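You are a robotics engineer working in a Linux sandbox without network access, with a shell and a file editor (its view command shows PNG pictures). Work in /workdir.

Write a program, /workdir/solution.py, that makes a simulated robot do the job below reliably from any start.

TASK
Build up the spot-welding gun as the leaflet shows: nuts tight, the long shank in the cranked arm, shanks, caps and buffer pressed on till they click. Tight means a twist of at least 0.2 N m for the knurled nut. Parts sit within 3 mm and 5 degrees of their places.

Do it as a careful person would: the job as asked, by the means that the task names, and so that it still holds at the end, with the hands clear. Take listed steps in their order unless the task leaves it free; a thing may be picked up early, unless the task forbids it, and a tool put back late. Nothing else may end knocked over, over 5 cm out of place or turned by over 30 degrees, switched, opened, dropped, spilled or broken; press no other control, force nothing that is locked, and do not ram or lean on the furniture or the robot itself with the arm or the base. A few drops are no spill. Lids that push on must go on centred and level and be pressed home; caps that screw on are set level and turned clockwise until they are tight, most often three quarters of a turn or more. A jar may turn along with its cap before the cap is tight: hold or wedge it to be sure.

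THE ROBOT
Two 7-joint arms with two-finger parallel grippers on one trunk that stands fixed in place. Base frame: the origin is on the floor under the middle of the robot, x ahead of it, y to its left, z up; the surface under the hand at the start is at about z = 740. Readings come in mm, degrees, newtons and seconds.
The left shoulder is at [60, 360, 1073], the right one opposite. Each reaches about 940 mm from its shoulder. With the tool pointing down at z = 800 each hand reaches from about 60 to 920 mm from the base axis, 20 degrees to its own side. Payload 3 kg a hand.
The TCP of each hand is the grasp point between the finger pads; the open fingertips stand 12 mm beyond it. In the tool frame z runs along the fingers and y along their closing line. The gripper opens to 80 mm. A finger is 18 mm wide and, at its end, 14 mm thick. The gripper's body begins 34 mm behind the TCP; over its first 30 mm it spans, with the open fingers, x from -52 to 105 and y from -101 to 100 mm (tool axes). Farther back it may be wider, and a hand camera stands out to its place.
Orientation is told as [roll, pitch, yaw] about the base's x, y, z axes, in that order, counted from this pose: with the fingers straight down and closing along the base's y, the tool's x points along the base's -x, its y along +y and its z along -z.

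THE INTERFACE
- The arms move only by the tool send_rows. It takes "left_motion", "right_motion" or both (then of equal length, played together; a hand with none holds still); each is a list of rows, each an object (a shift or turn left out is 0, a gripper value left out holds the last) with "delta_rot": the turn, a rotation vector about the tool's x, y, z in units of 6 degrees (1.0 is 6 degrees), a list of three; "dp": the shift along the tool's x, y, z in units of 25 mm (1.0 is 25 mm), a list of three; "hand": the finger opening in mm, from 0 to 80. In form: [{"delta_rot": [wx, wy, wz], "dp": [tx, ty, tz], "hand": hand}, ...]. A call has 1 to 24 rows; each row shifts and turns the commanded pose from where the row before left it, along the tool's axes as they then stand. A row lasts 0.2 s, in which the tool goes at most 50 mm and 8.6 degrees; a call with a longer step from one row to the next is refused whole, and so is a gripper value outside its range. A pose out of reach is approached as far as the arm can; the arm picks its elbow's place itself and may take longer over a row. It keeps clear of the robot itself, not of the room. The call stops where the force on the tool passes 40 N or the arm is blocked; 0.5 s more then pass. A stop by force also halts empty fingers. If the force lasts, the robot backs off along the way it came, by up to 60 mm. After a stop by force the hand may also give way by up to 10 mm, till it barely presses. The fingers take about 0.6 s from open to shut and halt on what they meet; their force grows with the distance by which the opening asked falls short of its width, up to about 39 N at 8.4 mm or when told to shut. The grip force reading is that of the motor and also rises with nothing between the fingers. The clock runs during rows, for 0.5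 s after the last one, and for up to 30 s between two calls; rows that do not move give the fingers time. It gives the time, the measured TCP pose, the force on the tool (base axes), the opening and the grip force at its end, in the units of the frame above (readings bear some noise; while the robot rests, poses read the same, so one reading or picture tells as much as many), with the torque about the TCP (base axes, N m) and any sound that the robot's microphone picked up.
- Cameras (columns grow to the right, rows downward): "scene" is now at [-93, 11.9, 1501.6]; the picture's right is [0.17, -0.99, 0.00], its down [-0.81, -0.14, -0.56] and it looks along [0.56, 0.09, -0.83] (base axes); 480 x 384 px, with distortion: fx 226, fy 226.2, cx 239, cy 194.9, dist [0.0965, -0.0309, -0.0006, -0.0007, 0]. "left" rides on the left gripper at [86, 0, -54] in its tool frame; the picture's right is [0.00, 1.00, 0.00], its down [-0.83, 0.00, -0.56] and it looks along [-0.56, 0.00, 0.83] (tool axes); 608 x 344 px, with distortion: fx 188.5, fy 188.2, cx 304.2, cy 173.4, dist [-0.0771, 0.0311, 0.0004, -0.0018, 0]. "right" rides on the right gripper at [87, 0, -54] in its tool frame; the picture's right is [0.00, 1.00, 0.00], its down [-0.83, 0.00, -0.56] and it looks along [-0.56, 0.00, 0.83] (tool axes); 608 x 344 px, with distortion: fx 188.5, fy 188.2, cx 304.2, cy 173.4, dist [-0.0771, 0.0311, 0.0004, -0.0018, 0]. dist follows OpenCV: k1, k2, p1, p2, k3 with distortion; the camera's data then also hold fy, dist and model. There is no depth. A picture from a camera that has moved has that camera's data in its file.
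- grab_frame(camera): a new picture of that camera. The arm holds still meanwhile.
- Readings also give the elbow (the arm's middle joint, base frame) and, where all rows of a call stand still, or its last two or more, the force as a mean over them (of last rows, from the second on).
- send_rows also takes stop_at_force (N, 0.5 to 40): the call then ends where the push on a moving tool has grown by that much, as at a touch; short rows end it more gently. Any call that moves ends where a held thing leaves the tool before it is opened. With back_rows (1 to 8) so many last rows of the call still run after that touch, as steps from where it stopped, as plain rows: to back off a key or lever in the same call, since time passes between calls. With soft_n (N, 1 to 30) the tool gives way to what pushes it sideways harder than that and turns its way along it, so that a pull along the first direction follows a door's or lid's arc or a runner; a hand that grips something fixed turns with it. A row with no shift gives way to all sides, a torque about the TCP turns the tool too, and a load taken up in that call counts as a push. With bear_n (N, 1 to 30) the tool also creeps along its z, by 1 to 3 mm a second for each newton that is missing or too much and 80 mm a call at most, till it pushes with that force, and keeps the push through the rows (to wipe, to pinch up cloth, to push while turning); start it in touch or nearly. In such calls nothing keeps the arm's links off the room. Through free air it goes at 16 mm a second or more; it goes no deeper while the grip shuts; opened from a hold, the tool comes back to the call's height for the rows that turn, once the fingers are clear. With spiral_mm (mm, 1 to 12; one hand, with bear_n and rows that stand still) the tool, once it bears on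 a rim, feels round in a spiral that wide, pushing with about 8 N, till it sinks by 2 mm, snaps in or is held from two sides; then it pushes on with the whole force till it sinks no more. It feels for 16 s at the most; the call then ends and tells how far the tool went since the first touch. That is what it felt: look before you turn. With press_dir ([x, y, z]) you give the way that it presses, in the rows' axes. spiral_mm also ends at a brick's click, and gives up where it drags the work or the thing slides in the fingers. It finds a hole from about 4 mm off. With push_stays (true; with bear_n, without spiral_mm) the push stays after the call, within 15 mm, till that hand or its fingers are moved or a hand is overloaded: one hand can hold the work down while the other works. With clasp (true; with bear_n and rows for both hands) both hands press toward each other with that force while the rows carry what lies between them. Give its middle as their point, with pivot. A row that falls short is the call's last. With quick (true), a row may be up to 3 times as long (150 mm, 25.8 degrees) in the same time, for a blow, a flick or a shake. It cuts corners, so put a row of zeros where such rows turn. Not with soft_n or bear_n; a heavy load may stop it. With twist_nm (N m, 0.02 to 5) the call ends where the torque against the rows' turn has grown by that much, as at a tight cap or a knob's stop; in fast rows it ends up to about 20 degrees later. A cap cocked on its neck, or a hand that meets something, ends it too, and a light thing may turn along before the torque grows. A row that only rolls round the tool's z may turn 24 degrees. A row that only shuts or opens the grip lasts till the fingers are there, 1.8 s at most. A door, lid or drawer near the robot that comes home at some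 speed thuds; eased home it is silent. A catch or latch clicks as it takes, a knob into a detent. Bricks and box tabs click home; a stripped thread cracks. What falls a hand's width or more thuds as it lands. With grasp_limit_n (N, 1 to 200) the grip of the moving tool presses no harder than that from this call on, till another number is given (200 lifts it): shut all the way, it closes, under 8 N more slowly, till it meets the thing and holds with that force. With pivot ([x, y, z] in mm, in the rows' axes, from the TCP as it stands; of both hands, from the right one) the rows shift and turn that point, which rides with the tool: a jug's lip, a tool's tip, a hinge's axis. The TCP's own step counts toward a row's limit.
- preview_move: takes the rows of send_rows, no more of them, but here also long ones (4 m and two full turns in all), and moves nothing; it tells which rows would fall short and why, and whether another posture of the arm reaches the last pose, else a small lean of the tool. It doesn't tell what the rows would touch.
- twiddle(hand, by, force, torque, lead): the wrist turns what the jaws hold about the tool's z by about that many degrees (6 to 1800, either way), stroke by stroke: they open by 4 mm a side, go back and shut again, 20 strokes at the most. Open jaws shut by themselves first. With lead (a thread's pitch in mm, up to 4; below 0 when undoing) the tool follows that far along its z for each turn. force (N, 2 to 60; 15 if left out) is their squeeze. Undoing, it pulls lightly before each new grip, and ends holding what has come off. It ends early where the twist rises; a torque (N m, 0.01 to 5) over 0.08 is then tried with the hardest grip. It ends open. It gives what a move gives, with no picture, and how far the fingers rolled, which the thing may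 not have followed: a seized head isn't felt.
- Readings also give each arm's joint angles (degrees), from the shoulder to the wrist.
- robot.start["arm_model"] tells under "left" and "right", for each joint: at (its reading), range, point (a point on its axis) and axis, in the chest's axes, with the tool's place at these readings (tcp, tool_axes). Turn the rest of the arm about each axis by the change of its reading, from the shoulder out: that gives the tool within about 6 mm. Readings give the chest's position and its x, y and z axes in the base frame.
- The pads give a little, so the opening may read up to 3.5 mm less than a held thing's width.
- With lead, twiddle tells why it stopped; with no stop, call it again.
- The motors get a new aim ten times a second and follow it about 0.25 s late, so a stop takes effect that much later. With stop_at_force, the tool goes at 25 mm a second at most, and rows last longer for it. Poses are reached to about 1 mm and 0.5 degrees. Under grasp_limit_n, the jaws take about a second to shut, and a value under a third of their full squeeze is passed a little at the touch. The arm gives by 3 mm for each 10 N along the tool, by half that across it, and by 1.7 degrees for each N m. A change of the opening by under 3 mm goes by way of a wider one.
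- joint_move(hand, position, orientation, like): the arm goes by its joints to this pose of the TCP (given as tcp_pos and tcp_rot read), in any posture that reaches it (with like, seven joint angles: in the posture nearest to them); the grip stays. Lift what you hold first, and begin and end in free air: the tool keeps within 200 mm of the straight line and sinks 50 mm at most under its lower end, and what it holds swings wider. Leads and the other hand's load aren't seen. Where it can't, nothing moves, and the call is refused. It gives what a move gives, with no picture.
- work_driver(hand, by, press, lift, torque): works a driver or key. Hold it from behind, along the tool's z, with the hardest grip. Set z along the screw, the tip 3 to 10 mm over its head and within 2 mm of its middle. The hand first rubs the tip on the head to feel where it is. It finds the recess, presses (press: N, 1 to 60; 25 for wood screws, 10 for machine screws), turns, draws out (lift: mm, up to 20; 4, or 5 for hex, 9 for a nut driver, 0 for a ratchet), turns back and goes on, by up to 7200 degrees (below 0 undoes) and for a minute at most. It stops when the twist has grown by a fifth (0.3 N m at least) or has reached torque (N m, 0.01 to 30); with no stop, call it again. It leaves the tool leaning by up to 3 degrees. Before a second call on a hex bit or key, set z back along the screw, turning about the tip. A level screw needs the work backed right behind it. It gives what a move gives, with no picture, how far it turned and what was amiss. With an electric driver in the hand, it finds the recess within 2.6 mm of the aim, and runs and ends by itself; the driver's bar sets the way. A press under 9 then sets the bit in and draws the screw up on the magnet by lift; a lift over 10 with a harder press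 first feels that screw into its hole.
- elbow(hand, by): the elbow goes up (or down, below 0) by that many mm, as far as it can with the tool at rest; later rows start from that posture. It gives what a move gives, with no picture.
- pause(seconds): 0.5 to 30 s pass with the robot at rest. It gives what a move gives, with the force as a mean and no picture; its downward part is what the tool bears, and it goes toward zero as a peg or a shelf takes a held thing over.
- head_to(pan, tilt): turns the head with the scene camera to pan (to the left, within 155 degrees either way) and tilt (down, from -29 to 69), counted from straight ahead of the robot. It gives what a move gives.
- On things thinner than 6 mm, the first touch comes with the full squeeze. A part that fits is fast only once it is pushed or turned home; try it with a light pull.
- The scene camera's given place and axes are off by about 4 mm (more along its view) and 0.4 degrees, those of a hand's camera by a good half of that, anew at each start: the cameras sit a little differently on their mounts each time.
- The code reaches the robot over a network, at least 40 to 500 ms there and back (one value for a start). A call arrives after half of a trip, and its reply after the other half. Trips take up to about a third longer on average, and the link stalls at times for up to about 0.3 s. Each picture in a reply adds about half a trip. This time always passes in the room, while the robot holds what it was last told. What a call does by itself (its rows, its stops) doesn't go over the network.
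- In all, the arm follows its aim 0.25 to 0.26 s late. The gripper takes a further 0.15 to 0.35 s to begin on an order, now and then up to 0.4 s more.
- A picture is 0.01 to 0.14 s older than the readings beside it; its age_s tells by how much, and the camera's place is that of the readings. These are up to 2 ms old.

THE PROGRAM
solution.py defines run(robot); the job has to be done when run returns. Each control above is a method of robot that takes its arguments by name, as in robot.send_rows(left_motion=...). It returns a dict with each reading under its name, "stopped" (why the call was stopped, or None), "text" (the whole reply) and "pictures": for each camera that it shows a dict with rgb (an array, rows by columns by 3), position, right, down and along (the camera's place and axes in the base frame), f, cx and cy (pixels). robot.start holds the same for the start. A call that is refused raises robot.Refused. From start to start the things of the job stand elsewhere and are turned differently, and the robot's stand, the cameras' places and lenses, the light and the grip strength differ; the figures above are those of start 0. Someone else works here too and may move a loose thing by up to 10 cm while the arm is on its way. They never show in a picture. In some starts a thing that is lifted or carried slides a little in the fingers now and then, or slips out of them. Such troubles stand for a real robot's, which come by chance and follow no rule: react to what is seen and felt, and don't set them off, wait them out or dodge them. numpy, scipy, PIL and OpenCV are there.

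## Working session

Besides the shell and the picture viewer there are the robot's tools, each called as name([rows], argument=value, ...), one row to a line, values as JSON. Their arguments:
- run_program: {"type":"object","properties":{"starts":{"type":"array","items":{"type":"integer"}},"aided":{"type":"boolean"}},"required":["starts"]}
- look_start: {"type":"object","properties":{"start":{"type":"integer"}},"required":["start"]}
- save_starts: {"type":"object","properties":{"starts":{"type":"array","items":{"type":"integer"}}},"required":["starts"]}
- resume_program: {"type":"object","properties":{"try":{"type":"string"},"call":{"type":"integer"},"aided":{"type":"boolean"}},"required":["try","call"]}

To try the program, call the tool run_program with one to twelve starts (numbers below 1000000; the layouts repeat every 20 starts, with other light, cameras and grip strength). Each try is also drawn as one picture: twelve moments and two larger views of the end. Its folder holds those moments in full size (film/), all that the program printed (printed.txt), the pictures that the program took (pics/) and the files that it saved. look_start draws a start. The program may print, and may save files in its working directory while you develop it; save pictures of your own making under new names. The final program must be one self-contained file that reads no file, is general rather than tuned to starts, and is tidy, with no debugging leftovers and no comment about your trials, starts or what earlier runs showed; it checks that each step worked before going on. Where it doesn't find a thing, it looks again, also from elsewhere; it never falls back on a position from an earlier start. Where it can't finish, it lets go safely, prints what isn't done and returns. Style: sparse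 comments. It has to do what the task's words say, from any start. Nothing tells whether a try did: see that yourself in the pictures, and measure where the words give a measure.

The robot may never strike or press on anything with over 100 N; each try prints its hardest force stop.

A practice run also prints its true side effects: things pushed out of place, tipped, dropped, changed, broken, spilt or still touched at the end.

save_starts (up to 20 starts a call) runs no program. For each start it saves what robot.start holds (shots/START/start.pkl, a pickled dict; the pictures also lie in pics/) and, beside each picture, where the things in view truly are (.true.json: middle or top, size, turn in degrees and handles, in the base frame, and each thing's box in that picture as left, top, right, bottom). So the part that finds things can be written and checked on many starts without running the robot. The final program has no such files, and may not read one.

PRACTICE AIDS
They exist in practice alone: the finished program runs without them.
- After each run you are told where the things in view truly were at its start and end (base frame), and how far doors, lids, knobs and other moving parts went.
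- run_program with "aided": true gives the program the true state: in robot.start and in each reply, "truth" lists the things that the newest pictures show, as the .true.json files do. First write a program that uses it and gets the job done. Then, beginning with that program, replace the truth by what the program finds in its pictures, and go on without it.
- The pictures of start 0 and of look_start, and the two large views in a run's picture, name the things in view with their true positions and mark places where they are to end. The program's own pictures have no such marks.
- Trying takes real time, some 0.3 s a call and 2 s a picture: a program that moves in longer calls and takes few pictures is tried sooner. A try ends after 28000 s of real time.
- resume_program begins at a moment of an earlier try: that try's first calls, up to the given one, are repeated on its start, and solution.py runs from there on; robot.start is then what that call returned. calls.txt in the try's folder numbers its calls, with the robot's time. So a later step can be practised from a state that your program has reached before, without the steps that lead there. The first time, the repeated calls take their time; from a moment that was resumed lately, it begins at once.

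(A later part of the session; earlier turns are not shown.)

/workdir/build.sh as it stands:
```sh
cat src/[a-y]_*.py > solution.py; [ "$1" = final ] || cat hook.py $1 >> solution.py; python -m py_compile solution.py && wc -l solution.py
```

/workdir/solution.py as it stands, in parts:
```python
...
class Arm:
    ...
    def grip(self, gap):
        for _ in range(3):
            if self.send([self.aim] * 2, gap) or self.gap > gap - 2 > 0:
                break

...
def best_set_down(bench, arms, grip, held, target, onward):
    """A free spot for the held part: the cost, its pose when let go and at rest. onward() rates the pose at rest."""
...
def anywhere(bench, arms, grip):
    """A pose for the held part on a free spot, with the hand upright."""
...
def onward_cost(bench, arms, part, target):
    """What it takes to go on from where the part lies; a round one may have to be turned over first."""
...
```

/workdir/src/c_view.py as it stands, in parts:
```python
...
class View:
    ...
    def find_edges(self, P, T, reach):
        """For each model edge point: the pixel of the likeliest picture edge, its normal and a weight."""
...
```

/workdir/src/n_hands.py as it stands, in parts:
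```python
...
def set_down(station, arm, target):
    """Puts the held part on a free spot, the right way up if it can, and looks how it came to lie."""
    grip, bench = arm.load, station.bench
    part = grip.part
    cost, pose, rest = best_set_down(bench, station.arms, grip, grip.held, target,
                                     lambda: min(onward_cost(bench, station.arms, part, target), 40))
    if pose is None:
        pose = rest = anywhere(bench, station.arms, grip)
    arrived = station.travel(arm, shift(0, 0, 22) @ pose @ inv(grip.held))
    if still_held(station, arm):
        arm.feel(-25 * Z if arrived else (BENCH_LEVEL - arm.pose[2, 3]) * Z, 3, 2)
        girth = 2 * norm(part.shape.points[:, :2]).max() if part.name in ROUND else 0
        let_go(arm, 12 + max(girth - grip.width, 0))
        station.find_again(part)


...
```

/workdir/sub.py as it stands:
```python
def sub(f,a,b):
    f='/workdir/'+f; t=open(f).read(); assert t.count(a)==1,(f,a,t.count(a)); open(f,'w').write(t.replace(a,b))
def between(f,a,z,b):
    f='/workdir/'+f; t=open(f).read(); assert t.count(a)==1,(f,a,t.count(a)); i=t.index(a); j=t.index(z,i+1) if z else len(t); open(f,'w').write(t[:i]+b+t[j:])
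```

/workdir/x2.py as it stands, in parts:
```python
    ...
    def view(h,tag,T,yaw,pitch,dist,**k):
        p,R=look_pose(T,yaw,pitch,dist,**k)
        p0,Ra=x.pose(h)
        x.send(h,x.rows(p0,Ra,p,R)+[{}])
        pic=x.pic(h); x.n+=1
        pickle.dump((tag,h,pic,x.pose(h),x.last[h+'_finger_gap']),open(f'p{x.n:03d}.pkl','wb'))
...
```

```bash
cd /workdir; sed -n 30,300p src/a_geom.py; cat src/b_model.py
```

```text
    return T


def twist(v):
    return shift(v[:3]) @ turn(v[3:6])


def inv(T):
    out = np.eye(4)
    out[:3, :3] = T[:3, :3].T
    out[:3, 3] = -T[:3, :3].T @ T[:3, 3]
    return out


def apply(T, P):
    return np.asarray(P, float) @ T[:3, :3].T + T[:3, 3]


def rotvec(T):
    return np.degrees(Rotation.from_matrix(T[:3, :3]).as_rotvec())


def norm(v):
    return np.sqrt(np.einsum('...i,...i', v, v))


def unit(v):
    return v / np.maximum(norm(v), 1e-9)[..., None]


def sideways(v, axis):
    return v - np.multiply.outer(v @ axis, axis)


def angle_between(a, b):
    return np.degrees(np.arccos(np.clip(unit(a) @ unit(b), -1, 1)))


def heading(v):
    return np.degrees(np.arctan2(v[1], v[0]))


def wrap(a, period=360):
    return (a + period / 2) % period - period / 2


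def turned_about(T, point, axis, angle=1.0):
    return shift(point) @ turn(axis, angle) @ shift(-np.asarray(point, float)) @ T


def between(A, B, t):
    T = A @ turn(rotvec(inv(A) @ B), t)
    T[:3, 3] = (1 - t) * A[:3, 3] + t * B[:3, 3]
    return T


def apart(A, B):
    """How far two poses differ, with a degree counted as 2 mm."""
    return norm((A - B)[:3, 3]) + 2 * norm(rotvec(inv(A) @ B))


def cheapest(options, count=None):
    return sorted((o for o in options if o[0] < np.inf), key=lambda o: o[0])[:count]


def least(*options):
    return min(options, key=lambda o: o[0])


def climb(cost, start, vary, rounds):
    """Keeps each random change that lowers the cost; the changes get smaller as it goes."""
    best, chance = (cost(start), start), np.random.default_rng(0)
    for scale in np.linspace(1, 0.25, rounds):
        other = vary(best[1], scale * chance.normal(size=6))
        best = least(best, (cost(other), other))
    return best


def level_grid(x0, x1, y0, y1, z, step):
    x, y = np.meshgrid(np.arange(x0, x1 + 1e-6, step), np.arange(y0, y1 + 1e-6, step), indexing='ij')
    return np.stack([x, y, np.full_like(x, z)], -1)


# ---------------------------------------------------------------- shapes made of convex solids

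def circle(x, y, r, n=24):
    a = (np.arange(n) + 0.5) * 2 * np.pi / n
    return np.c_[x + r * np.cos(a), y + r * np.sin(a)]


def prism(outline, z0, z1):
    return np.vstack([np.c_[outline, np.full(len(outline), z)] for z in (z0, z1)])


def box(x0, x1, y0, y1, z0, z1, r=0):
    corners = itertools.product((x0 + r, x1 - r), (y0 + r, y1 - r))
    return prism(np.vstack([circle(x, y, r, 16) if r else [(x, y)] for x, y in corners]), z0, z1)


def post(x, y, r, z0, z1):
    return prism(circle(x, y, r), z0, z1)


def lathe(*profile):
    return np.vstack([np.c_[circle(0, 0, r), np.full(24, z)] for r, z in profile])


def rod(a, b, r):
    a, b = np.array(a, float), np.array(b, float)
    w = unit(b - a)
    u = unit(np.cross(w, Z))
    ring = circle(0, 0, r) @ np.array([u, np.cross(w, u)])
    return np.vstack([a + ring, b + ring])


def hole(centre, r, facing=Z):
    """The rim of a bore, as points, tangents and the normal of the face around it."""
    u = unit(np.cross(facing, (0.3, 0.5, 0.7)))
    ring = circle(0, 0, 1, max(16, int(4 * r))) @ np.array([u, np.cross(facing, u)])
    return centre + r * ring, np.cross(facing, ring), np.tile(facing, (len(ring), 1))


def bore(x, y, r, z0, z1):
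    return [hole((x, y, z1), r), hole((x, y, z0), r, -Z)]


def outline_mark(corners, spacing=2.5):
    corners = np.array(corners, float)
    P, T = [], []
    for a, b in zip(corners, np.roll(corners, -1, 0)):
        n = int(norm(b - a) / spacing)
        P.append(a + np.outer((np.arange(n) + 0.5) / n, b - a))
        T.append(np.tile(unit(b - a), (n, 1)))
    return np.vstack(P), np.vstack(T), np.tile(Z, (sum(map(len, P)), 1))


class Solid:
    """A convex hull with its face planes and points sampled along its edges."""

    def __init__(self, points, paint=None, spacing=2.0, edges=True):
        hull = ConvexHull(points)
        self.paint = paint
        self.points = hull.points[hull.vertices]
        self.centre = (self.points.min(0) + self.points.max(0)) / 2
        self.radius = norm(self.points - self.centre).max()
        self.planes = np.unique(hull.equations.round(5), axis=0)
        normals, rows = hull.equations[:, :3], []
        for i, k in itertools.product(range(len(normals)), range(3)):
            j = hull.neighbors[i, k]
            if j > i and normals[i] @ normals[j] < 0.9999:
                a, b = hull.points[np.delete(hull.simplices[i], k)]
                n = max(1, round(norm(b - a) / spacing))
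                rest = np.tile(np.r_[unit(b - a), normals[i], normals[j]], (n, 1))
                rows.append(np.c_[a + np.outer((np.arange(n) + 0.5) / n, b - a), rest])
        self.edges = np.vstack(rows)[:None if edges else 0]

    def distance(self, P):
        """Signed distance; outside near a corner it is on the short side."""
        return (self.planes[:, :3] @ np.reshape(P, (-1, 3)).T + self.planes[:, 3:]).max(0)

    def entry(self, eye, rays):
        """How far each ray from the eye goes before it enters the solid."""
        to_centre = self.centre - eye
        near = np.flatnonzero(rays @ to_centre > np.sqrt(max(to_centre @ to_centre - self.radius ** 2, 0)))
        slope = self.planes[:, :3] @ rays[near].T + 1e-12
        cut = -(self.planes[:, :3] @ eye + self.planes[:, 3] + 0.15)[:, None] / slope
        enter, leave = np.where(slope < 0, cut, 0).max(0), np.where(slope > 0, cut, np.inf).min(0)
        out = np.full(len(rays), np.inf)
        out[near] = np.where(enter < leave, enter, np.inf)
        return out


class Shape:
    def __init__(self, solids, marks=()):
        self.solids = solids
        rows = []
        for s in solids:
            keep = np.ones(len(s.edges), bool)
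            for other in solids:
                if other is not s:
                    keep &= other.distance(s.edges[:, :3]) > 0.05
            rows.append(s.edges[keep])
        rows += [np.c_[P, T, N, N] for P, T, N in marks]
        self.P, self.T, self.N1, self.N2 = np.split(np.vstack(rows), 4, axis=1)
        facets = (self.N1 * self.N2).sum(1)
        self.crease = (facets < 0.6) | (facets > 0.99995)
        self.points = np.vstack([s.points for s in solids])
        self.centre = (self.points.min(0) + self.points.max(0)) / 2
        self.radius = norm(self.points - self.centre).max()

    def distance(self, P):
        return np.min([s.distance(P) for s in self.solids], 0)

    def blocks(self, eye, P):
        rays = unit(P - eye)
        return np.min([s.entry(eye, rays) for s in self.solids], 0) < norm(P - eye)

    def visible_edges(self, eye):
        sight = eye - self.P
        front1, front2 = (np.einsum('ij,ij->i', N, sight) > 0 for N in (self.N1, self.N2))
        index = np.flatnonzero((front1 != front2) | (self.crease & front1))
        return index[~self.blocks(eye, self.P[index])]


class Bulk:
    """Placed convex solids, stacked for quick clearance tests."""

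    def __init__(self, placed):
        self.corners = [np.c_[apply(T, s.points), np.ones(len(s.points))] for s, T in placed]
        self.faces = [s.planes @ inv(T) for s, T in placed]
        self.centres = np.array([T @ (*s.centre, 1) for s, T in placed])
        self.radii = np.array([s.radius for s, _ in placed])
        self.points, self.planes = np.vstack(self.corners), np.vstack(self.faces)
        self.first_plane = np.cumsum([0] + [len(f) for f in self.faces[:-1]])

    def ball_gaps(self, other, T):
        return np.maximum.reduceat(other.centres @ (self.planes @ T).T, self.first_plane, 1) - other.radii[:, None]

    def clearance(self, other, T):
        """A lower bound on the distance to the other bulk at the pose T, up to 25."""
        back, nearest = inv(T), 25.0
        bounds = np.maximum(self.ball_gaps(other, T).T, other.ball_gaps(self, back))
        for k in np.argsort(bounds, None):
            i, j = divmod(k, len(other.radii))
            if bounds[i, j] >= nearest or nearest < -4:
                break
            gap = (other.corners[j] @ (self.faces[i] @ T).T).min(0).max()
            if gap < nearest:
                nearest = min(nearest, max(gap, (self.corners[i] @ (other.faces[j] @ back).T).min(0).max()))
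        return nearest

    def lowest(self, T):
        return float((self.points @ T[2]).min())


# ---------------------------------------------------------------- the things on the bench
# Gun frame: origin on the bench under the pivot post, x toward the transformer, y toward the cylinder.
# Each part goes to its place along its own -z.

STUDS = {'clamp': (-6, -100, 81), 'pivot': (0, 0, 86), 'post': (64, 0, 86), 'terminal': (38, -54, 75)}
CRANK_STUD = (-59.5, 32)
LINK = (8, 62)
CRANK_END = (-173.7, 39.3)
FAR_LUG = (-97.7, 85.9)
PEG = (-44, 67)

GUN = Shape([
    Solid(box(-145.5, 169.5, -122, 87, 0, 9), 'steel'),
    Solid(box(-62, 165.5, -117, 83.2, 8, 20.5, 10), 'steel'),
    Solid(box(84, 161, -114, -36, 19, 72, 4), 'steel', edges=False),
    Solid(box(-40, 84.5, -113, -87.3, 19, 35), 'copper'),
    Solid(box(25, 84.5, -66.8, -41.3, 19, 55), 'copper'),
    Solid(box(-50, -34.2, -57.8, -40.2, 19, 55.3), 'white'),
    Solid(box(-135.9, -120.1, -109, -91.2, 8, 37.3), 'white'),
    Solid(box(-135.9, -120.1, 27, 44.8, 8, 37.3), 'white'),
    Solid(post(*LINK, 10.7, 35, 44.3), 'steel'),
    Solid(rod((17, 62, 39), (60, 62, 39), 4), 'steel', edges=False),
    Solid(box(59, 161, 44, 80, 19, 61), 'black', edges=False),
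    *[Solid(post(x, 0, 14.7, 19, 29.8), 'steel') for x in (0, 64)],
    *[Solid(post(x, 0, 6, 29, 71), 'steel') for x in (0, 64)],
    *[Solid(post(x, y, 3.8, 31, z), 'steel', edges=False) for x, y, z in STUDS.values()],
    *[Solid(post(x, -100, 3, 31, 66), 'steel', edges=False) for x in (-28, 16)],
    Solid(post(*PEG, 3, 19, 47.5), 'steel', edges=False),
    *[Solid(post(-133.5, y, 7, 8, 14), 'steel', edges=False) for y in (-61, -1)],
], [outline_mark([(100.8, -93.9, 72.8), (147, -93.9, 72.8), (147, -53.8, 72.8), (100.8, -53.8, 72.8)]),
    hole((*LINK, 44.3), 4.7)])

GUN_SPACE = Solid(box(-195, 170, -122, 87, 0, 90), edges=False)

CRADLES = (-72, -24, 24, 72)
TRAY = Shape([
    Solid(box(-95, 95, -94, 94, 0, 8), 'white'),
    *[Solid(box(x + dx - 1.2, x + dx + 1.2, -84, -37, 7, 11), 'steel', edges=False) for x in CRADLES for dx in (-7, 7)],
    *[Solid(post(x, y, r, 7, z), 'steel', edges=False) for x, y, r, z in
      ((-67, 66, 5.5, 20), (-67, 66, 9, 15), (0, 66, 5.5, 24), (67, 66, 5, 24), (-67, 4, 3.5, 20), (67, 4, 3, 14), (0, 4, 7, 28))],
])

LEAFLET = Shape([Solid([(x, y, z) for x in (-212, 212) for y, z in ((0, 0), (162, 263), (230, 0))])])


def bush_shape(flange, body, bore_r, height):
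    return Shape([Solid(post(0, 0, flange, height - 4, height), 'copper'), Solid(post(0, 0, body, 0, height - 3), 'copper')],
                 bore(0, 0, bore_r, 0, height))


def shank_shape(body):
    return Shape([Solid(lathe((4.3, 0), (5.5, 2), (5.6, 16)), 'copper'), Solid(post(0, 0, 8, 15.3, 15.3 + body), 'copper'),
                  Solid(lathe((5.5, 15 + body), (5.4, 21 + body), (4.3, 22.7 + body)), 'copper')])


def three_holes(height):
    return [rim for x, r in ((-22, 3.8), (0, 5), (22, 3.8)) for rim in bore(x, 0, r, 0, height)]


def shunt_shape():
    path = [(-33, 0), (-55, 0), (-70, 1.5), (-82.5, 6), (-91.5, 14.5), (-96.5, 27), (-97.7, 40), (-97.7, 53)]
    solids = [box(-23, 11.7, -10.8, 10.8, 0, 4.2, 3), box(-108.5, -86.9, 62.9, 97.6, 0, 4.2, 3),
              rod((-19, 0, 7), (-33.5, 0, 7), 7.3), rod((-97.7, 67, 7), (-97.7, 52.5, 7), 7.3)]
    for a, b in zip(np.array(path), path[1:]):
        solids.append(rod((*(a - unit(b - a)), 7), (*(b + unit(b - a)), 7), 6.7))
    return Shape([Solid(s, 'copper') for s in solids], bore(0, 0, 4.8, 0, 4.2) + bore(*FAR_LUG, 4.8, 0, 4.2))


SHAPES = {
    'straight arm': Shape([Solid(box(-32.7, 32.7, -12, 12, 0, 20, 2.5), 'copper'),
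                           Solid(rod((-157, 0, 10), (-32, 0, 10), 8), 'copper'),
                           Solid(box(-180, -156.4, -12, 12, 0, 20), 'copper')],
                          three_holes(20) + [hole((-168.2, 12, 10), 6, Y)]),
    'clamp plate': Shape([Solid(box(-33, 33, -12, 12, 0, 10, 2.5), 'black')], three_holes(10)),
    'nut': Shape([Solid(post(0, 0, 12.6, 5, 14.6), 'brass'), Solid(post(0, 0, 8, 0, 6), 'brass')], bore(0, 0, 4.9, 0, 14.6)),
    'buffer': Shape([Solid(lathe((9, 0), (9, 17), (7, 19)), 'black')], [hole((0, 0, 0), 3.6, -Z), hole((0, 0, 19), 7)]),
    'washer': Shape([Solid(post(0, 0, 17, 0, 4.8), 'copper')], bore(0, 0, 6.8, 0, 4.8)),
    'sleeve': Shape([Solid(post(0, 0, 9.8, 0, 30), 'grey')], bore(0, 0, 6.6, 0, 30)),
    'cranked arm': Shape([Solid(prism(np.vstack([circle(0, 0, 18.7), circle(-64.8, 36, 14)]), 0, 20), 'silver'),
                          Solid(prism(np.vstack([circle(0, 0, 12.4), circle(*LINK, 12.4)]), 10, 20), 'silver'),
                          Solid(rod((-163, 36, 10), (-66, 36, 10), 8), 'copper'),
                          Solid(box(-186, -162.4, 24, 48, 0, 20), 'copper'),
                          Solid(post(*CRANK_STUD, 3.8, 19, 40), 'steel')],
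                         bore(0, 0, 9.6, 0, 20) + bore(*LINK, 6.5, 10, 20) + [hole((-174.2, 24, 10), 6, -Y)]),
    'large bush': bush_shape(15, 8.7, 6.4, 24),
    'small bush': bush_shape(10, 5.7, 4.5, 14),
    'pin': Shape([Solid(post(0, 0, 9, 27.5, 38), 'red'), Solid(post(0, 0, 3.9, 0, 28), 'steel')]),
    'side plate': Shape([Solid(prism(np.vstack([circle(-32, 0, 16), circle(32, 0, 16)]), 0, 9.8), 'green')],
                        bore(-32, 0, 6.5, 0, 9.8) + bore(32, 0, 6.5, 0, 9.8)),
    'shunt': shunt_shape(),
    'short shank': shank_shape(14.6),
    'long shank': shank_shape(28),
    'cap': Shape([Solid(lathe((8, 0), (8, 13), (7.4, 16.5), (5.8, 19.7), (3, 22.3)), 'copper')], [hole((0, 0, 0), 5.8, -Z)]),
}


def finger_solids(gap):
    solids = []
    for side in (-1, 1):
        def section(half, inner, outer, z):
            return [(x, side * (gap / 2 + y), z) for x in (-half, half) for y in (inner, outer)]
        solids.append(section(9, 0, 14, 12) + section(9, 0, 15, -5))
        solids.append(section(9, 6, 15, -4) + section(10.5, 12, 27, -30) + section(10.5, 12, 27, -35))
        solids.append(section(10.5, 0, 27, -26) + section(10.5, 0, 27, -35))
    return [Solid(np.array(s, float), edges=False) for s in solids]


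HAND_BODY = [Solid(s, edges=False) for s in (
    np.vstack([box(-19, 19, -90, 90, -35, -34), box(-24, 24, -103, 103, -55, -50), box(-32, 32, -103, 103, -130, -100)]),
    box(-52.5, -20, -17, 17, -78, -40),
    np.array([(x, y, z) for y in (-16, 16) for x, z in ((20, -84), (20, -106), (74, -58), (96, -45), (112, -68), (92, -86))]),
    post(0, 0, 62, -300, -125),
)]
```

```bash
cd /workdir; cat src/c_view.py src/g_find.py
```

```text
# ---------------------------------------------------------------- pictures and model fitting

PAINTS = [None, 'bench', 'steel', 'white', 'silver', 'grey', 'black', 'copper', 'brass', 'red', 'green']


@functools.cache
def lens_rays(size, f, c, dist):
    """The direction of every second pixel, in the camera's frame."""
    uv = np.stack(np.meshgrid(np.arange(0.5, size[0], 2), np.arange(0.5, size[1], 2)), -1).reshape(-1, 1, 2)
    K = np.array([[f[0], 0, c[0]], [0, f[1], c[1]], [0, 0, 1]])
    xy = cv2.undistortPointsIter(uv, K, np.array(dist), None, None, (3, 30, 1e-6))[:, 0]
    return unit(np.c_[xy, np.ones(len(xy))])


class View:
    """A picture with its camera. `mount` corrects the camera's given pose."""

    def __init__(self, pic, mount=None, masks=()):
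        self.img = cv2.GaussianBlur(np.asarray(pic['rgb'], np.float32), (0, 0), 0.6)
        self.size = np.array(self.img.shape[1::-1])
        self.f = np.array([pic['f'], pic.get('fy', pic['f'])], float)
        self.c = np.array([pic['cx'], pic['cy']], float)
        self.dist = np.array(pic.get('dist', np.zeros(5)), float)
        u, _, v = np.linalg.svd(np.array([pic['right'], pic['down'], pic['along']], float).T)
        self.given = shift(pic['position'])
        self.given[:3, :3] = u @ v
        self.T = self.given if mount is None else self.given @ mount
        self.masks = list(masks)
        self.balance = self.depth = self.expected = None

    @property
    def eye(self):
        return self.T[:3, 3]

    def pixels(self, C):
        """Pixels of points given in the camera's frame."""
        depth = np.maximum(C[..., 2], 0.2 * norm(C))
        k1, k2, p1, p2, k3 = self.dist.tolist()
        x, y = C[..., 0] / depth, C[..., 1] / depth
        r2 = np.minimum(x * x + y * y, 4.5)
        g = 1 + r2 * (k1 + r2 * (k2 + r2 * k3)) + 2 * (p1 * y + p2 * x)
        return np.stack([(x * g + p2 * r2) * self.f[0] + self.c[0], (y * g + p1 * r2) * self.f[1] + self.c[1]], -1)

    def project(self, P):
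        return self.pixels(apply(inv(self.T), P))

    def expect(self, things):
        """Draws the known things, to tell for each pixel how far off they are and of what paint."""
        rays = lens_rays(*map(tuple, (self.size, self.f, self.c, self.dist)))
        depth = (BENCH_LEVEL - self.eye[2]) / np.minimum(rays @ self.T[2, :3], -0.01)
        paint = np.full(len(rays), PAINTS.index('bench'), np.uint8)
        for shape, T in self.masks + list(things):
            seat = inv(T) @ self.T
            to_centre = apply(inv(seat), shape.centre)
            near = np.flatnonzero(rays @ to_centre > np.sqrt(max(to_centre @ to_centre - shape.radius ** 2, 0))
                                  - 1e3 * (norm(to_centre) < shape.radius))
            turned = rays[near] @ seat[:3, :3].T
            for solid in shape.solids:
                entry = solid.entry(seat[:3, 3], turned)
                paint[near[entry < depth[near]]] = PAINTS.index(solid.paint)
                depth[near] = np.minimum(depth[near], entry)
        self.depth, self.expected = (cv2.resize(a.reshape(self.size[1] // 2, -1), self.size, interpolation=cv2.INTER_NEAREST)
                                     for a in (depth.astype(np.float32), paint))
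        return self

    def window(self, low, high):
        cut = np.s_[low[1]:high[1], low[0]:high[0]]
        return SimpleNamespace(img=self.img[cut], depth=self.depth[cut], expected=self.expected[cut], balance=self.balance)

    def sample(self, uv, img=None):
        uv = np.asarray(uv, np.float32)
        img = self.img if img is None else img
        count = uv.size // 2
        flat = np.resize(uv, (count // 1024 + 1, min(count + 1, 1024), 2))
        out = cv2.remap(img, flat, None, cv2.INTER_LINEAR, borderMode=cv2.BORDER_REPLICATE)
        return out.reshape((-1,) + img.shape[2:])[:count].reshape(uv.shape[:-1] + img.shape[2:])

    def holds(self, uv, border=3):
        inside = (uv > border) & (uv < self.size - 1 - border)
        return inside[..., 0] & inside[..., 1]

    def sees(self, P, others=(), border=3):
        """Which points lie in the picture with none of the (shape, pose) pairs in front of them."""
        uv = self.project(P)
        ok = self.holds(uv, border) & ((P - self.eye) @ self.T[:3, 2] > 10)
        if self.depth is not None:
            ok &= norm(P - self.eye) < self.sample(uv, self.depth) + 4
        for shape, T in list(others) + (self.masks if self.depth is None else []):
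            if ok.any():
                back = inv(T)
                ok[ok] = ~shape.blocks(apply(back, self.eye), apply(back, P[ok]))
        return ok

    def edge_profiles(self, P, T, reach):
        """Colour contrast across the model's edges, at half-pixel steps out to +-reach."""
        uv = self.project(P)
        along = unit(self.project(P + 0.2 * T) - uv)
        across = along[:, ::-1] * (1, -1)
        steps = np.arange(-2 * reach - 2, 2 * reach + 3) / 2
        line = uv[:, None] + steps[:, None] * across[:, None]
        colour = np.mean([self.sample(line + k * along[:, None]) for k in (-1, 0, 1)], 0)
        slope = norm(colour[:, 2:] - colour[:, :-2])
        return uv, across, steps[1:-1], slope, slope / (norm(colour.mean(1))[:, None] + 40)

    def find_edges(self, P, T, reach):
        """For each model edge point: the pixel of the likeliest picture edge, its normal and a weight."""
        uv, across, steps, slope, contrast = self.edge_profiles(P, T, reach)
        peak = (slope[:, 1:-1] >= slope[:, :-2]) & (slope[:, 1:-1] > slope[:, 2:])
        strength = contrast[:, 1:-1] / (contrast[:, 1:-1] + 0.12) * peak
        k = (strength * np.exp(-0.5 * (steps[1:-1] / reach) ** 2)).argmax(1)
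        i = np.arange(len(P))
        a, b, c = slope[i, k], slope[i, k + 1], slope[i, k + 2]
        offset = steps[k + 1] + 0.25 * np.clip((a - c) / np.minimum(a - 2 * b + c, -1e-6), -1, 1)
        return uv + offset[:, None] * across, across, np.maximum(strength[i, k] - 0.1, 0)


def seen_edges(view, shape, T, others=(), most=350):
    index = shape.visible_edges(apply(inv(T), view.eye))
    index = index[view.sees(apply(T, shape.P[index]), others)]
    return index[np.linspace(0, len(index) - 1, min(most, len(index))).astype(int)]


def align(scene, spread, reaches, others=()):
    """Fits parameters so that model edges fall on picture edges.

    scene(x) lists (view, camera pose, shape, pose); spread is the prior's width for each parameter.
    """
    x = np.zeros(len(spread))
    prior = np.diag(1 / np.asarray(spread, float) ** 2)
    for reach in reaches:
        found = []
        for view, camera, shape, T in scene(x):
            view.T = camera
            index = seen_edges(view, shape, T, others)
            edges = len(index) and view.find_edges(apply(T, shape.P[index]), shape.T[index] @ T[:3, :3].T, reach)
            found.append((index, edges))
        if sum(len(index) for index, _ in found) < 10:
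            break

        def misfit(x):
            return np.concatenate([((view.pixels(apply(inv(camera) @ T, shape.P[index])) - e[0]) * e[1]).sum(1)
                                   for (view, camera, shape, T), (index, e) in zip(scene(x), found) if e])

        weight = np.concatenate([e[2] for _, e in found if e])
        r = misfit(x)
        J = np.transpose([(misfit(x + 0.01 * d) - r) / 0.01 for d in np.eye(len(x))])
        step = np.zeros(len(x))
        for _ in range(6):
            w = weight / (1 + ((r + J @ step) / (0.3 * reach)) ** 2)
            step = -np.linalg.solve(J.T @ (J * w[:, None]) + prior, J.T @ (w * r) + prior @ x)
        x = x + step
    return x


def fit(views, shape, T, spread, reaches=(4, 3, 2, 1.5, 1.5), others=(), about=None):
    """Refines a pose. spread: the doubt in x, y, z and in the turns about them; 0 keeps one fixed."""
    spread = np.asarray(spread, float)
    free = np.flatnonzero(spread)
    frame = shift(apply(T, shape.centre)) if about is None else about
    local = inv(frame) @ T

    def posed(x):
        v = np.zeros(6)
        v[free] = x
        return frame @ twist(v) @ local

    return posed(align(lambda x: [(v, v.T, shape, posed(x)) for v in views], spread[free], reaches, others))


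def edge_score(views, shape, T, others=()):
    """The share of the model's edges that the pictures confirm, and how many were in sight."""
    hits = []
    for view in views:
        index = seen_edges(view, shape, T, others)
        if len(index):
            P = apply(T, shape.P[index])
            uv, across, weight = view.find_edges(P, shape.T[index] @ T[:3, :3].T, 2)
            hits.append(np.minimum(weight / 0.25, 1) * np.exp(-(norm(uv - view.project(P)) / 0.9) ** 2))
    return (np.concatenate(hits).mean(), sum(map(len, hits))) if hits else (0.0, 0)


# ---------------------------------------------------------------- finding things

HUES = {'red': (0, 13), 'copper': (37, 13), 'brass': (76, 13), 'green': (137, 22)}


def ramp(v, low, high):
    return np.clip((v - low) / (high - low), 0, 1)


def bench_colour(views):
    P = level_grid(300, 850, -450, 700, BENCH_LEVEL, 10).reshape(-1, 3)
    colours = np.vstack([v.sample(v.project(P[v.sees(P)])) for v in views if v.sees(P).any()])
    blueness = np.log(colours[:, 2] + 4) - np.log(colours[:, 0] + 4)
    return np.median(colours[blueness > np.percentile(blueness, 60)], 0)


def paint_maps(view, paints):
    """How well each pixel matches each paint, with the bench's blue as the white balance."""
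    r, g, b = np.log((view.img + 4) / (view.balance + 4).astype(np.float32)).transpose(2, 0, 1)
    light, u, v = (r + g + b) / 3, r - g - 0.14, g - b - 0.135
    strength, hue = ramp(np.hypot(u, v), 0.12, 0.26), np.degrees(np.arctan2(v, u))
    blue = ramp(-(u + v) * 0.707, 0.05, 0.13) * (1 - ramp(np.abs(u - v), 0.12, 0.25))
    neutral = (1 - blue) * (1 - strength)
    maps = {'bench': blue, 'steel': neutral, 'grey': neutral, 'black': neutral * ramp(-light, -0.1, 0.15),
            'white': neutral * ramp(light, 0.3, 0.6), 'silver': neutral * ramp(light, -0.1, 0.3)}
    if {'grey', 'black'} & set(paints) and view.expected is not None:
        open_bench = view.expected == PAINTS.index('bench')
        shaded = ramp(cv2.dilate(light, np.ones((31, 31))) - light, 0.2, 0.45)
        maps['grey'] = neutral * np.where(open_bench, 1, shaded)
        maps['black'] = neutral * ramp(0.25 * open_bench - light, -0.1, 0.15)
    for paint in set(paints) & set(HUES):
        maps[paint] = strength * np.exp(-0.5 * (wrap(hue - HUES[paint][0]) / HUES[paint][1]) ** 4)
    return np.dstack([maps[paint] for paint in paints]).astype(np.float32)


def probe_search(views, probes, poses):
    """The pose at which groups of points (paint, weight, points) fall best on their paints."""
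    total = np.zeros(len(poses))
    for view in views:
        maps = paint_maps(view, [paint for paint, _, _ in probes])
        placed = inv(view.T) @ poses
        for k, (_, weight, P) in enumerate(probes):
            uv = view.pixels((P @ placed[:, :3, :3].transpose(0, 2, 1) + placed[:, None, :3, 3]).astype(np.float32))
            total += weight * np.where(view.holds(uv), view.sample(uv, maps[..., k].copy()), 0.3).mean(1)
    return poses[total.argmax()]


def pose_grid(centre, reach, step, turns):
    offsets = level_grid(-reach[0], reach[0], -reach[1], reach[1], 0, step).reshape(-1, 3)
    poses = np.repeat([centre @ turn(Z, a) for a in turns], len(offsets), 0)
    poses[:, :3, 3] += np.tile(offsets, (len(turns), 1))
    return poses


def rim(x0, x1, y0, y1, z=0, spacing=25):
    return outline_mark([(x0, y0, z), (x1, y0, z), (x1, y1, z), (x0, y1, z)], spacing)[0]


def leaflet_points(u, t):
    return np.array([(a, 162 * b, 263 * b) for a in u for b in t])


GUN_PROBES = [('steel', 1, rim(-138, 160, -114, 79, 9)), ('bench', 1, rim(-156, 180, -133, 98)),
              ('copper', 0.4, np.array([(x, -100, 35) for x in range(-30, 75, 12)] + [(x, -54, 55) for x in (32, 55, 75)]))]
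TRAY_PROBES = [('white', 1, rim(-88, 88, -87, 87, 8)), ('white', -1, rim(-104, 104, -103, 103, 4)),
               ('copper', 0.3, np.array([(x, y, 16) for x in CRADLES for y in (-65, -57)]))]
LEAFLET_PROBES = [('white', 1, np.vstack([leaflet_points(range(-200, 201, 25), [0.02]),
                                          leaflet_points((-205, 205), np.arange(0.05, 1, 0.1))])),
                  ('white', -1, np.vstack([leaflet_points(range(-200, 201, 25), [-0.04]),
                                           leaflet_points((-224, 224), np.arange(0.05, 1, 0.1))]))]


def coarse_pose(views, probes, guess, reach, turns):
    T = probe_search(views, probes, pose_grid(guess, reach, 12, range(-turns, turns + 1, 6)))
    return probe_search(views, probes, pose_grid(T, (12, 12), 3, np.arange(-6, 6.1, 1.5)))


def find_fixtures(views):
    gun = coarse_pose(views, GUN_PROBES, at(620, 100, BENCH_LEVEL, -90), (300, 300), 24)
    tray = coarse_pose(views, TRAY_PROBES, gun @ shift(330, 0, 0), (200, 180), 30)
    leaflet = coarse_pose(views, LEAFLET_PROBES, gun @ shift(-40, 160, 0), (90, 200), 24)
    return gun, tray, leaflet


def calibrate(views, gun, tray, reaches=(8, 6, 4, 3, 2)):
    """Fits the camera's seat on the hand together with the poses of gun and tray."""
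    def poses(x):
        return twist(x[:6]), gun @ at(*x[6:10]), tray @ at(x[10], x[11], x[8], x[12])

    def scene(x):
        mount, gun, tray = poses(x)
        return [(v, v.given @ mount, shape, T) for v in views for shape, T in ((GUN, gun), (TRAY, tray))]

    mount, gun, tray = poses(align(scene, (2, 2, 3, 0.2, 0.2, 0.2, 9, 9, 0.3, 3, 9, 9, 3), reaches))
    for view in views:
        view.T = view.given @ mount
    return mount, gun, tray


def closer_pose(views, probes, T):
    return probe_search(views, probes, pose_grid(T, (28, 28), 4, range(-6, 7, 2)))


def best_of_neighbours(views, shape, T):
    """Guards against a fit that has caught on edges which run beside the right ones."""
    for axis in (X, Y, X):
        poses = [fit(views, shape, T @ shift(way * axis), (3, 3, 0, 0, 0, 1), (3, 2, 1.5)) for way in range(-16, 17, 4)]
        T = max(poses, key=lambda T: edge_score(views, shape, T)[0])
    return T
```

```bash
cd /workdir; cat src/h_parts.py; python - <<'E'
import ast,collections,re
s=open('solution.py').read(); t=ast.parse(s)
names=collections.Counter(re.findall(r'[A-Za-z_]\w*',s))
for n in ast.walk(t):
    if isinstance(n,(ast.FunctionDef,ast.ClassDef)) and names[n.name]<2: print('unused def',n.name)
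    if isinstance(n,ast.Name) and isinstance(n.ctx,ast.Store) and names[n.id]<2: print('unused name',n.id,n.lineno)
    if isinstance(n,ast.Attribute) and isinstance(n.ctx,ast.Store) and names[n.attr]<2: print('unused attr',n.attr,n.lineno)
    if isinstance(n,ast.FunctionDef):
        loads={x.id for x in ast.walk(n) if isinstance(x,ast.Name) and isinstance(x.ctx,ast.Load)}
        for x in {x.id for x in ast.walk(n) if isinstance(x,ast.Name) and isinstance(x.ctx,ast.Store)}|{a.arg for a in n.args.args}:
            if x not in loads and x not in('_','self'): print('unused local',n.name,x)
E
```

```text
# The paints in front of which each paint does not show.
HIDDEN_BY = {'copper': ['copper'], 'brass': ['brass'], 'red': ['red'], 'green': ['green'], 'black': ['black', 'grey'],
             'grey': ['grey', 'black', 'silver', 'steel'], 'silver': ['grey', 'silver', 'steel', 'white']}
BORES = {'sleeve': 6, 'washer': 6, 'large bush': 6, 'small bush': 4.2, 'nut': 4.2}
CELL = 4


def paints_of(shape):
    return sorted({s.paint for s in shape.solids} & set(HIDDEN_BY))


def evidence(view, paints):
    """For each paint and pixel: whether it shows, and whether it could be told from the known things there."""
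    telling = [~np.isin(view.expected, [PAINTS.index(p) for p in HIDDEN_BY[paint] + [None]]) for paint in paints]
    telling = np.dstack([cv2.erode(t.astype(np.float32), np.ones((5, 5))) for t in telling])
    return paint_maps(view, paints), telling


def bench_outline(views):
    """The bench top, as a solid over all the ground that the pictures show in its colour."""
    P = level_grid(100, 1200, -800, 1000, BENCH_LEVEL, 8)
    votes = np.zeros(P.shape[:2], np.float32)
    for view in views:
        ok = view.sees(P.reshape(-1, 3)).reshape(votes.shape) & (norm(P - view.eye) < 600)
        votes[ok] += view.sample(view.project(P[ok]), paint_maps(view, ['bench'])[..., 0]) - 0.5
    solid = cv2.morphologyEx((votes > 0.2).astype(np.uint8), cv2.MORPH_OPEN, np.ones((4, 4)))
    _, labels, stats, _ = cv2.connectedComponentsWithStats(solid)
    return Solid(prism(P[np.isin(labels, np.flatnonzero(stats[1:, 4] > 400) + 1)][:, :2], 0, 2000), edges=False)


class Volume:
    """Cells of the space over the bench, each with the pictures' agreement that a paint is there."""

    def __init__(self, views, paints, outline, centre, reach, height):
        low = np.maximum(centre - reach, outline.points.min(0))
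        high = np.minimum(centre + reach, outline.points.max(0))
        ground = level_grid(low[0], high[0], low[1], high[1], BENCH_LEVEL + CELL / 2, CELL)
        self.size = (*ground.shape[:2], height // CELL)
        ground = ground.reshape(-1, 3).astype(np.float32)
        self.P = (ground[:, None] + CELL * np.outer(range(self.size[2]), Z).astype(np.float32)).reshape(-1, 3)
        over_bench = np.concatenate([outline.distance(rows) < 0 for rows in np.array_split(ground, 20)])
        doubt, weight = np.zeros((2, len(paints), len(self.P)), np.float32)
        for view in views:
            shows, telling = (maps.transpose(2, 0, 1).copy() for maps in evidence(view, paints))
            for columns in np.array_split(np.flatnonzero(over_bench & (norm(ground - view.eye) < 420)), 12):
                index = (columns[:, None] * self.size[2] + np.arange(self.size[2])).ravel()
                uv, distance = view.project(self.P[index]), norm(self.P[index] - view.eye)
                ok = view.holds(uv) & (distance < np.minimum(view.sample(uv, view.depth) + 2, 400))
                index, uv, nearness = index[ok], uv[ok], (200 / distance[ok]) ** 2
                for k in range(len(paints)):
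                    w = view.sample(uv, telling[k]) * nearness
                    doubt[k, index] += w * (1 - view.sample(uv, shows[k]))
                    weight[k, index] += w
        self.cells = {paint: np.exp(-3 * d / (w + 1e-3)) * w / (w + 0.1) for paint, d, w in zip(paints, doubt, weight)}

    def remove(self, part):
        ground = self.P[::self.size[2]] * (1, 1, 0)
        near = np.flatnonzero(norm((ground - part.centre)[:, :2]) < part.shape.radius + 8)
        distance = np.min([part.shape.distance(apply(inv(part.pose), ground[near] + z * Z)) for z in (part.floor + 4, part.centre[2])], 0)
        for cells in self.cells.values():
            cells.reshape(len(ground), -1)[near[distance < 7]] = 0

    def matches(self, name, rotation):
        """The scores and places at which the part, so turned, fills cells of its paints and has none around it."""
        groups = template(name, rotation)
        paint, inside, _ = groups[0]
        anchor = inside[norm(inside - inside.mean(0)).argmin()]
        strides = np.array([self.size[1] * self.size[2], self.size[2], 1])
        index = np.flatnonzero(self.cells[paint] > 0.4)
        level = index % self.size[2] - anchor[2]
        ok = (level >= 0) & (level + max(g[1][:, 2].max() for g in groups) < self.size[2])
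        index, score = index[ok], -0.01 * level[ok]
        for paint, inside, around in groups:
            for probes, weight in ((inside, 1), (around, -1)):
                offsets = (probes - anchor) @ strides
                score += weight / len(groups) / len(probes) * sum(self.cells[paint].take(index + k, mode='clip') for k in offsets)
        return score, self.P[index] - CELL * (anchor + Z / 2)


def standing(name, rotation):
    """The part's pose, so turned, with its middle over the origin and its lowest point at zero."""
    shape, T = SHAPES[name], turn(Z, rotation[1]) @ turn(X, rotation[0])
    return shift(*-apply(T, shape.centre)[:2], -apply(T, shape.points)[:, 2].min()) @ T


@functools.cache
def template(name, rotation):
    shape, T = SHAPES[name], standing(name, rotation)
    corners = apply(T, shape.points) / CELL
    low, high = np.floor(corners.min(0) - (2, 2, 0)).astype(int), np.ceil(corners.max(0) + (3, 3, 0)).astype(int)
    cells = np.indices(high - low).reshape(3, -1).T + low
    P = apply(inv(T), (cells + Z / 2) * CELL)
    distances = np.array([s.distance(P) for s in shape.solids])
    groups = []
    for paint in paints_of(shape):
        own = distances[[s.paint == paint for s in shape.solids]].min(0)
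        inside = cells[(own < 0.5) & (norm(P[:, :2]) >= BORES.get(name, 0))]
        around = cells[(own < 8) & (distances.min(0) > 3.5) & (cells[:, 2] >= inside[:, 2].min()) & (cells[:, 2] <= inside[:, 2].max())]
        groups.append((paint, *(np.random.default_rng(0).permutation(c)[:70] for c in (inside, around))))
    return groups


def rotations(name, tilts):
    yaws = range(0, 360, 20) if name in ROUND else range(0, 180 if name in TWO_WAY else 360, 5)
    return [(tilt, yaw) for tilt in tilts for yaw in ((0,) if name in ROUND and tilt % 180 == 0 else yaws)]


def candidates(volume, name, tilts, count):
    """The likeliest poses of a part: for each of a few places, the best of each way to lie there."""
    found = []
    for rotation in rotations(name, tilts):
        score, places = volume.matches(name, rotation)
        for _ in range(count):
            if len(score) and score.max() > 0.15:
                k = score.argmax()
                found.append((score[k], rotation, places[k]))
                score[norm((places - places[k])[:, :2]) < 18] = 0
    found.sort(key=lambda f: -f[0])
    for _ in range(count):
        here = [f for f in found if norm((f[2] - found[0][2])[:2]) < 18]
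        found = found and [f for f in found if norm((f[2] - found[0][2])[:2]) >= 18]
        taken = []
        for score, (tilt, yaw), place in here:
            alike = [y for t, y in taken if t == tilt]
            if score > here[0][0] - 0.3 and len(alike) < 2 and all(abs(wrap(y - yaw)) > 70 for y in alike):
                taken.append((tilt, yaw))
                yield shift(place) @ standing(name, (tilt, yaw))


def rested(bench, part, views):
    """The part's pose brought onto each surface near enough to bear it. Seen from one side only, it may seem to float."""
    heights = [level - part.floor for level in bench.levels_under(part.centre)]
    sight = min((part.centre - view.eye for view in views), key=norm)
    moves = [h * Z for h in heights if abs(h) < 10] or [0 * Z] + [h * sight / sight[2] for h in heights if -25 < h < 0]
    return [shift(move) @ part.pose for move in moves]


def nearest_views(views, point, count):
    seeing = [v for v in views if v.sees((point + 10 * unit(v.eye - point))[None], border=8)[0]]
    return sorted(seeing, key=lambda v: norm(v.eye - point))[:count]


def paint_scorer(views, shape, near, margin):
    """Rates poses near one: the share of the part's outline with its paint on the inside, less that with it outside too."""
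    paints, windows = paints_of(shape), []
    for view in views:
        uv = view.project(apply(near, shape.points))
        low, high = (np.clip(corner, 0, view.size).astype(int) for corner in (uv.min(0) - margin, uv.max(0) + margin + 1))
        if (high - low).min() >= 8:
            window = view.window(low, high)
            shows, telling = evidence(window, paints)
            telling *= window.depth[..., None] > norm(apply(near, shape.centre) - view.eye) - shape.radius / 3
            windows.append((view, low, (shows * telling).transpose(2, 0, 1).copy(), telling.transpose(2, 0, 1).copy()))
    ends = np.cumsum([len(s.points) for s in shape.solids])[:-1]

    def score(T):
        total, count = 6.0, 12.0
        for view, low, shows, telling in windows:
            masks = np.zeros((len(shape.solids), *shows.shape[1:]), np.uint8)
            corners = ((view.project(apply(T, shape.points)) - low) * 8).astype(np.int32)
            for mask, points in zip(masks, np.split(corners, ends)):
                cv2.fillConvexPoly(mask, cv2.convexHull(points), 1, shift=3)
            clear = 1 - cv2.dilate(masks.max(0), np.ones((3, 3)))
            for k, paint in enumerate(paints):
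                own = masks[[s.paint == paint for s in shape.solids]].max(0)
                inside, outside = cv2.erode(own, np.ones((3, 3))) > 0, cv2.dilate(own, np.ones((11, 11))) * clear > 0
                total += shows[k][inside].sum()
                count += telling[k][inside].sum() + shows[k][outside].sum()
        return total / count
    return score


def match(views, shape, T):
    return np.sqrt(edge_score(views, shape, T)[0]) * paint_scorer(views, shape, T, 8)(T)


def refined(views, name, T, doubt):
    """The pose that fits the pictures best near T, and how well it fits."""
    shape = SHAPES[name]
    upright = name in ROUND and abs(T[2, 2]) > 0.95
    spread = (doubt, doubt, 0.3, 0, 0, 0 if upright else doubt * 90 / shape.radius)
    T = fit(views, shape, T, spread, (5, 3, 2, 1.5) if doubt > 2 else (2.5, 1.5, 1.5))
    return T, match(views, shape, T)


def rival(views, part):
    """The best other way in which a round part may lie at its place, and by how much better that fits the pictures."""
    tilts = RESTS.get(part.name, ()) if part.name in ROUND else ()
    poses = [shift(*part.centre[:2], part.floor) @ standing(part.name, rotation) for rotation in rotations(part.name, tilts)]
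    fits = [refined(views, part.name, T, 3) for T in poses if angle_between(T[:3, 2], part.pose[:3, 2]) > 25]
    if not fits:
        return part.pose, 0

    def rating(pose, quality):
        return quality + 0.05 * (abs(angle_between(pose[:3, 2], Z) - tilts[0]) < 8)

    best = max(fits, key=lambda f: rating(*f))
    return best[0], rating(*best) - rating(*refined(views, part.name, part.pose, 3))


def leaning(views, name, T):
    """The pose that fits best near T for a part that may lean in any way, and how well it fits."""
    shape = SHAPES[name]
    painted, P = paint_scorer(views, shape, T, 28), shape.points - shape.centre
    swings = np.array([min(260 / norm(sideways(P, axis)).max(), 18) for axis in (X, Y, Z)]) * (1, 1, name not in ROUND)

    def varied(T, v):
        return T @ shift(shape.centre) @ twist(v * (2, 2, 2, *swings)) @ shift(-shape.centre)

    T = climb(lambda T: -painted(T), T, varied, 160)[1]
    T = fit(views, shape, T, (2, 2, 2, *swings / 2), (4, 3, 2, 1.5), about=T @ shift(shape.centre))
    return T, match(views, shape, T)


def height_seen(views, shape, seat, top):
    """How well the pictures show the part on the axis of its seat, at most so far up, and its pose there."""
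    options = []
    for height in np.arange(0, top + 4, 4):
        pose = fit(views, shape, seat @ shift(0, 0, height), (0.3, 0.3, 2, 0, 0, 0), (3, 2, 1.5), about=seat)
        options.append((match(views, shape, pose) + 0.05 * (height == 0), pose))
    return max(options, key=lambda o: o[0])


def sleeve_outlines(bench, views):
    """The grey sleeve does not stand out from the gun's steel by its paint. Gives the poses there whose outlines fall best on edges."""
    P = np.vstack([level_grid(-145, 170, -122, 87, z, 2.5).reshape(-1, 3) for z in (18.8, 30.3, 81.8)])
    P = apply(bench.gun, P[np.abs(GUN.distance(P) - 9.5) < 1])
    yaws = np.arange(0, 180, 10)
    scores, weight = np.zeros((len(P), len(yaws))), np.ones((len(P), 1))
    for view in sorted(views, key=lambda v: norm(v.eye - P.mean(0)))[:5]:
        slopes = np.dstack(np.gradient(np.log(view.img.mean(2) + 4))[::-1])
        slopes[cv2.morphologyEx(view.depth, cv2.MORPH_GRADIENT, np.ones((5, 5))) > 8] = 0
        seen = view.sees(P)
        weight[seen] += 1
        for k, axis in enumerate(map(across, yaws) if seen.any() else ()):
            side, sides = unit(np.cross(axis, P[seen] - view.eye)), []
            for out, along in ((9.8 * side, 15 * axis), (-9.8 * side, 15 * axis), (15 * axis, 9.8 * side), (-15 * axis, 9.8 * side)):
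                uv = view.project(P[seen] + out + np.linspace(-0.8, 0.8, 5)[:, None, None] * np.atleast_2d(along))
                normal = unit(uv[-1] - uv[0])[:, ::-1] * (1, -1)
                sides.append(ramp(np.abs((view.sample(uv, slopes) * normal).sum(2)), 0.01, 0.05).mean(0))
            scores[seen, k] += np.sqrt(sides[0] * sides[1]) + (sides[2] + sides[3]) / 4
    scores /= weight
    for _ in range(6):
        i, k = np.unravel_index(scores.argmax(), scores.shape)
        scores[norm(P - P[i]) < 12] = 0
        yield shift(P[i] - 9.8 * Z) @ standing('sleeve', (90, yaws[k] + 90))


def sightings(volume, views, bench, name, count, fallen):
    """The poses in which the pictures may show such a part, each with its quality."""
    found, shape, step, tilts = [], SHAPES[name], bench.step, RESTS.get(name, (0,))

    def near(T):
        return nearest_views(views, apply(T, shape.centre), 4)

    def note(pose, quality, bonus):
        part = Part(name, pose)
        if bench.admits(part):
            found.append((quality + bonus - 0.05 * min(sum(norm(part.centre - p) < 12 for p in bench.empty_grabs), 2), part))

    if step and step.name == name:
        quality, pose = height_seen(near(bench.seat(step)), shape, bench.seat(step), step.gates[0])
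        found.append((quality + 0.05, Part(name, pose)))
    for T in [T for guess in candidates(volume, name, tilts, count) for T in rested(bench, Part(name, guess), views)]:
        for swing in ((0,) if name in ROUND else (0, 7, -7)) if near(T) else ():
            note(*refined(near(T), name, turned_about(T, apply(T, shape.centre), Z, swing), 3), 0.05 * (T[2, 2] > 0.99))
    if fallen and all(quality < 0.75 for quality, _ in found):
        for T in itertools.islice(candidates(volume, name, {*tilts, *((45, 90, 135) if name in ROUND else (-30, 30))}, 2), 14):
            if len(near(T)) > 1:
                note(*leaning(near(T), name, T), -0.07)
        for T in sleeve_outlines(bench, views) if name == 'sleeve' else ():
            if len(near(T)) > 1:
                T = refined(near(T), name, T, 3)[0]
                note(T, edge_score(near(T), shape, T)[0], 0)
    return found


def identify(bench, views, names, centre, reach, fallen=False, sure=0):
    """Looks for the named parts among what the bench's known things do not explain; the surest go first."""
    for view in views:
        view.expect(bench.things())
    paints = sorted({paint for name in names for paint in paints_of(SHAPES[name])})
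    volume = Volume(views, paints, bench.outline, centre, reach, 112 if fallen else 48)
    names, parts = list(names), []

    @functools.cache
    def seen(name, _known):
        # Shadows look much like the grey and black parts.
        places = {'sleeve': 9, 'buffer': 7, 'clamp plate': 5}.get(name, names.count(name) + 1 + (name in ROUND))
        return sightings(volume, views, bench, name, places, fallen)

    for needed, large in ((0.5, True), (0.7, False), (0.6, False), (0.52, False), (0.42, True), (0.45, False)):
        found = [f for name in set(names) if (name not in ROUND) == large and needed >= sure for f in seen(name, len(parts))]
        for quality, part in sorted(found, key=lambda f: -f[0]):
            if quality > needed and part.name in names and not any(part.overlaps(other) for other in parts):
                pose, gain = rival(nearest_views(views, part.centre, 4), part)
                if gain > 0.02 and bench.admits(Part(part.name, pose)):
                    part.pose = pose
                part.pose = refined(nearest_views(views, part.centre, 7), part.name, part.pose, 3)[0]
                parts.append(part)
                names.remove(part.name)
                volume.remove(part)
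    return parts
unused local edge_score across
unused local set_down cost
unused local set_down rest
unused local seen _known
```

```bash
cd /workdir; export OMP_NUM_THREADS=1 PYTHONPATH=.:$PYTHONPATH; cat > e1.py <<'E'
from sub import sub
sub('src/c_view.py','uv, across, weight = view.find_edges(P','uv, _, weight = view.find_edges(P')
sub('src/n_hands.py','''    cost, pose, rest = best_set_down(bench, station.arms, grip, grip.held, target,
                                     lambda: min(onward_cost(bench, station.arms, part, target), 40))
    if pose is None:
        pose = rest = anywhere(''','''    pose = best_set_down(bench, station.arms, grip, grip.held, target,
                         lambda: min(onward_cost(bench, station.arms, part, target), 40))[1]
    if pose is None:
        pose = anywhere(''')
E
python e1.py; (timeout 300 python fake.py 5 drop=7 > f3.txt 2>&1 &); timeout 300 python fake.py 8 drop=9 | tail -3; sleep 3; tail -3 f3.txt; grep -c -i "relay" runs/f5/log.txt runs/f8/log.txt; sh build.sh final; cp src/*.py bak/src023/; md5sum solution.py
```

```text
FAULT drop
fitted 20
FAULT drop
fitted 20
runs/f5/log.txt:2
runs/f8/log.txt:2
2671 solution.py
470f67e17b6ddebb5061652a135fa43f  solution.py
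```

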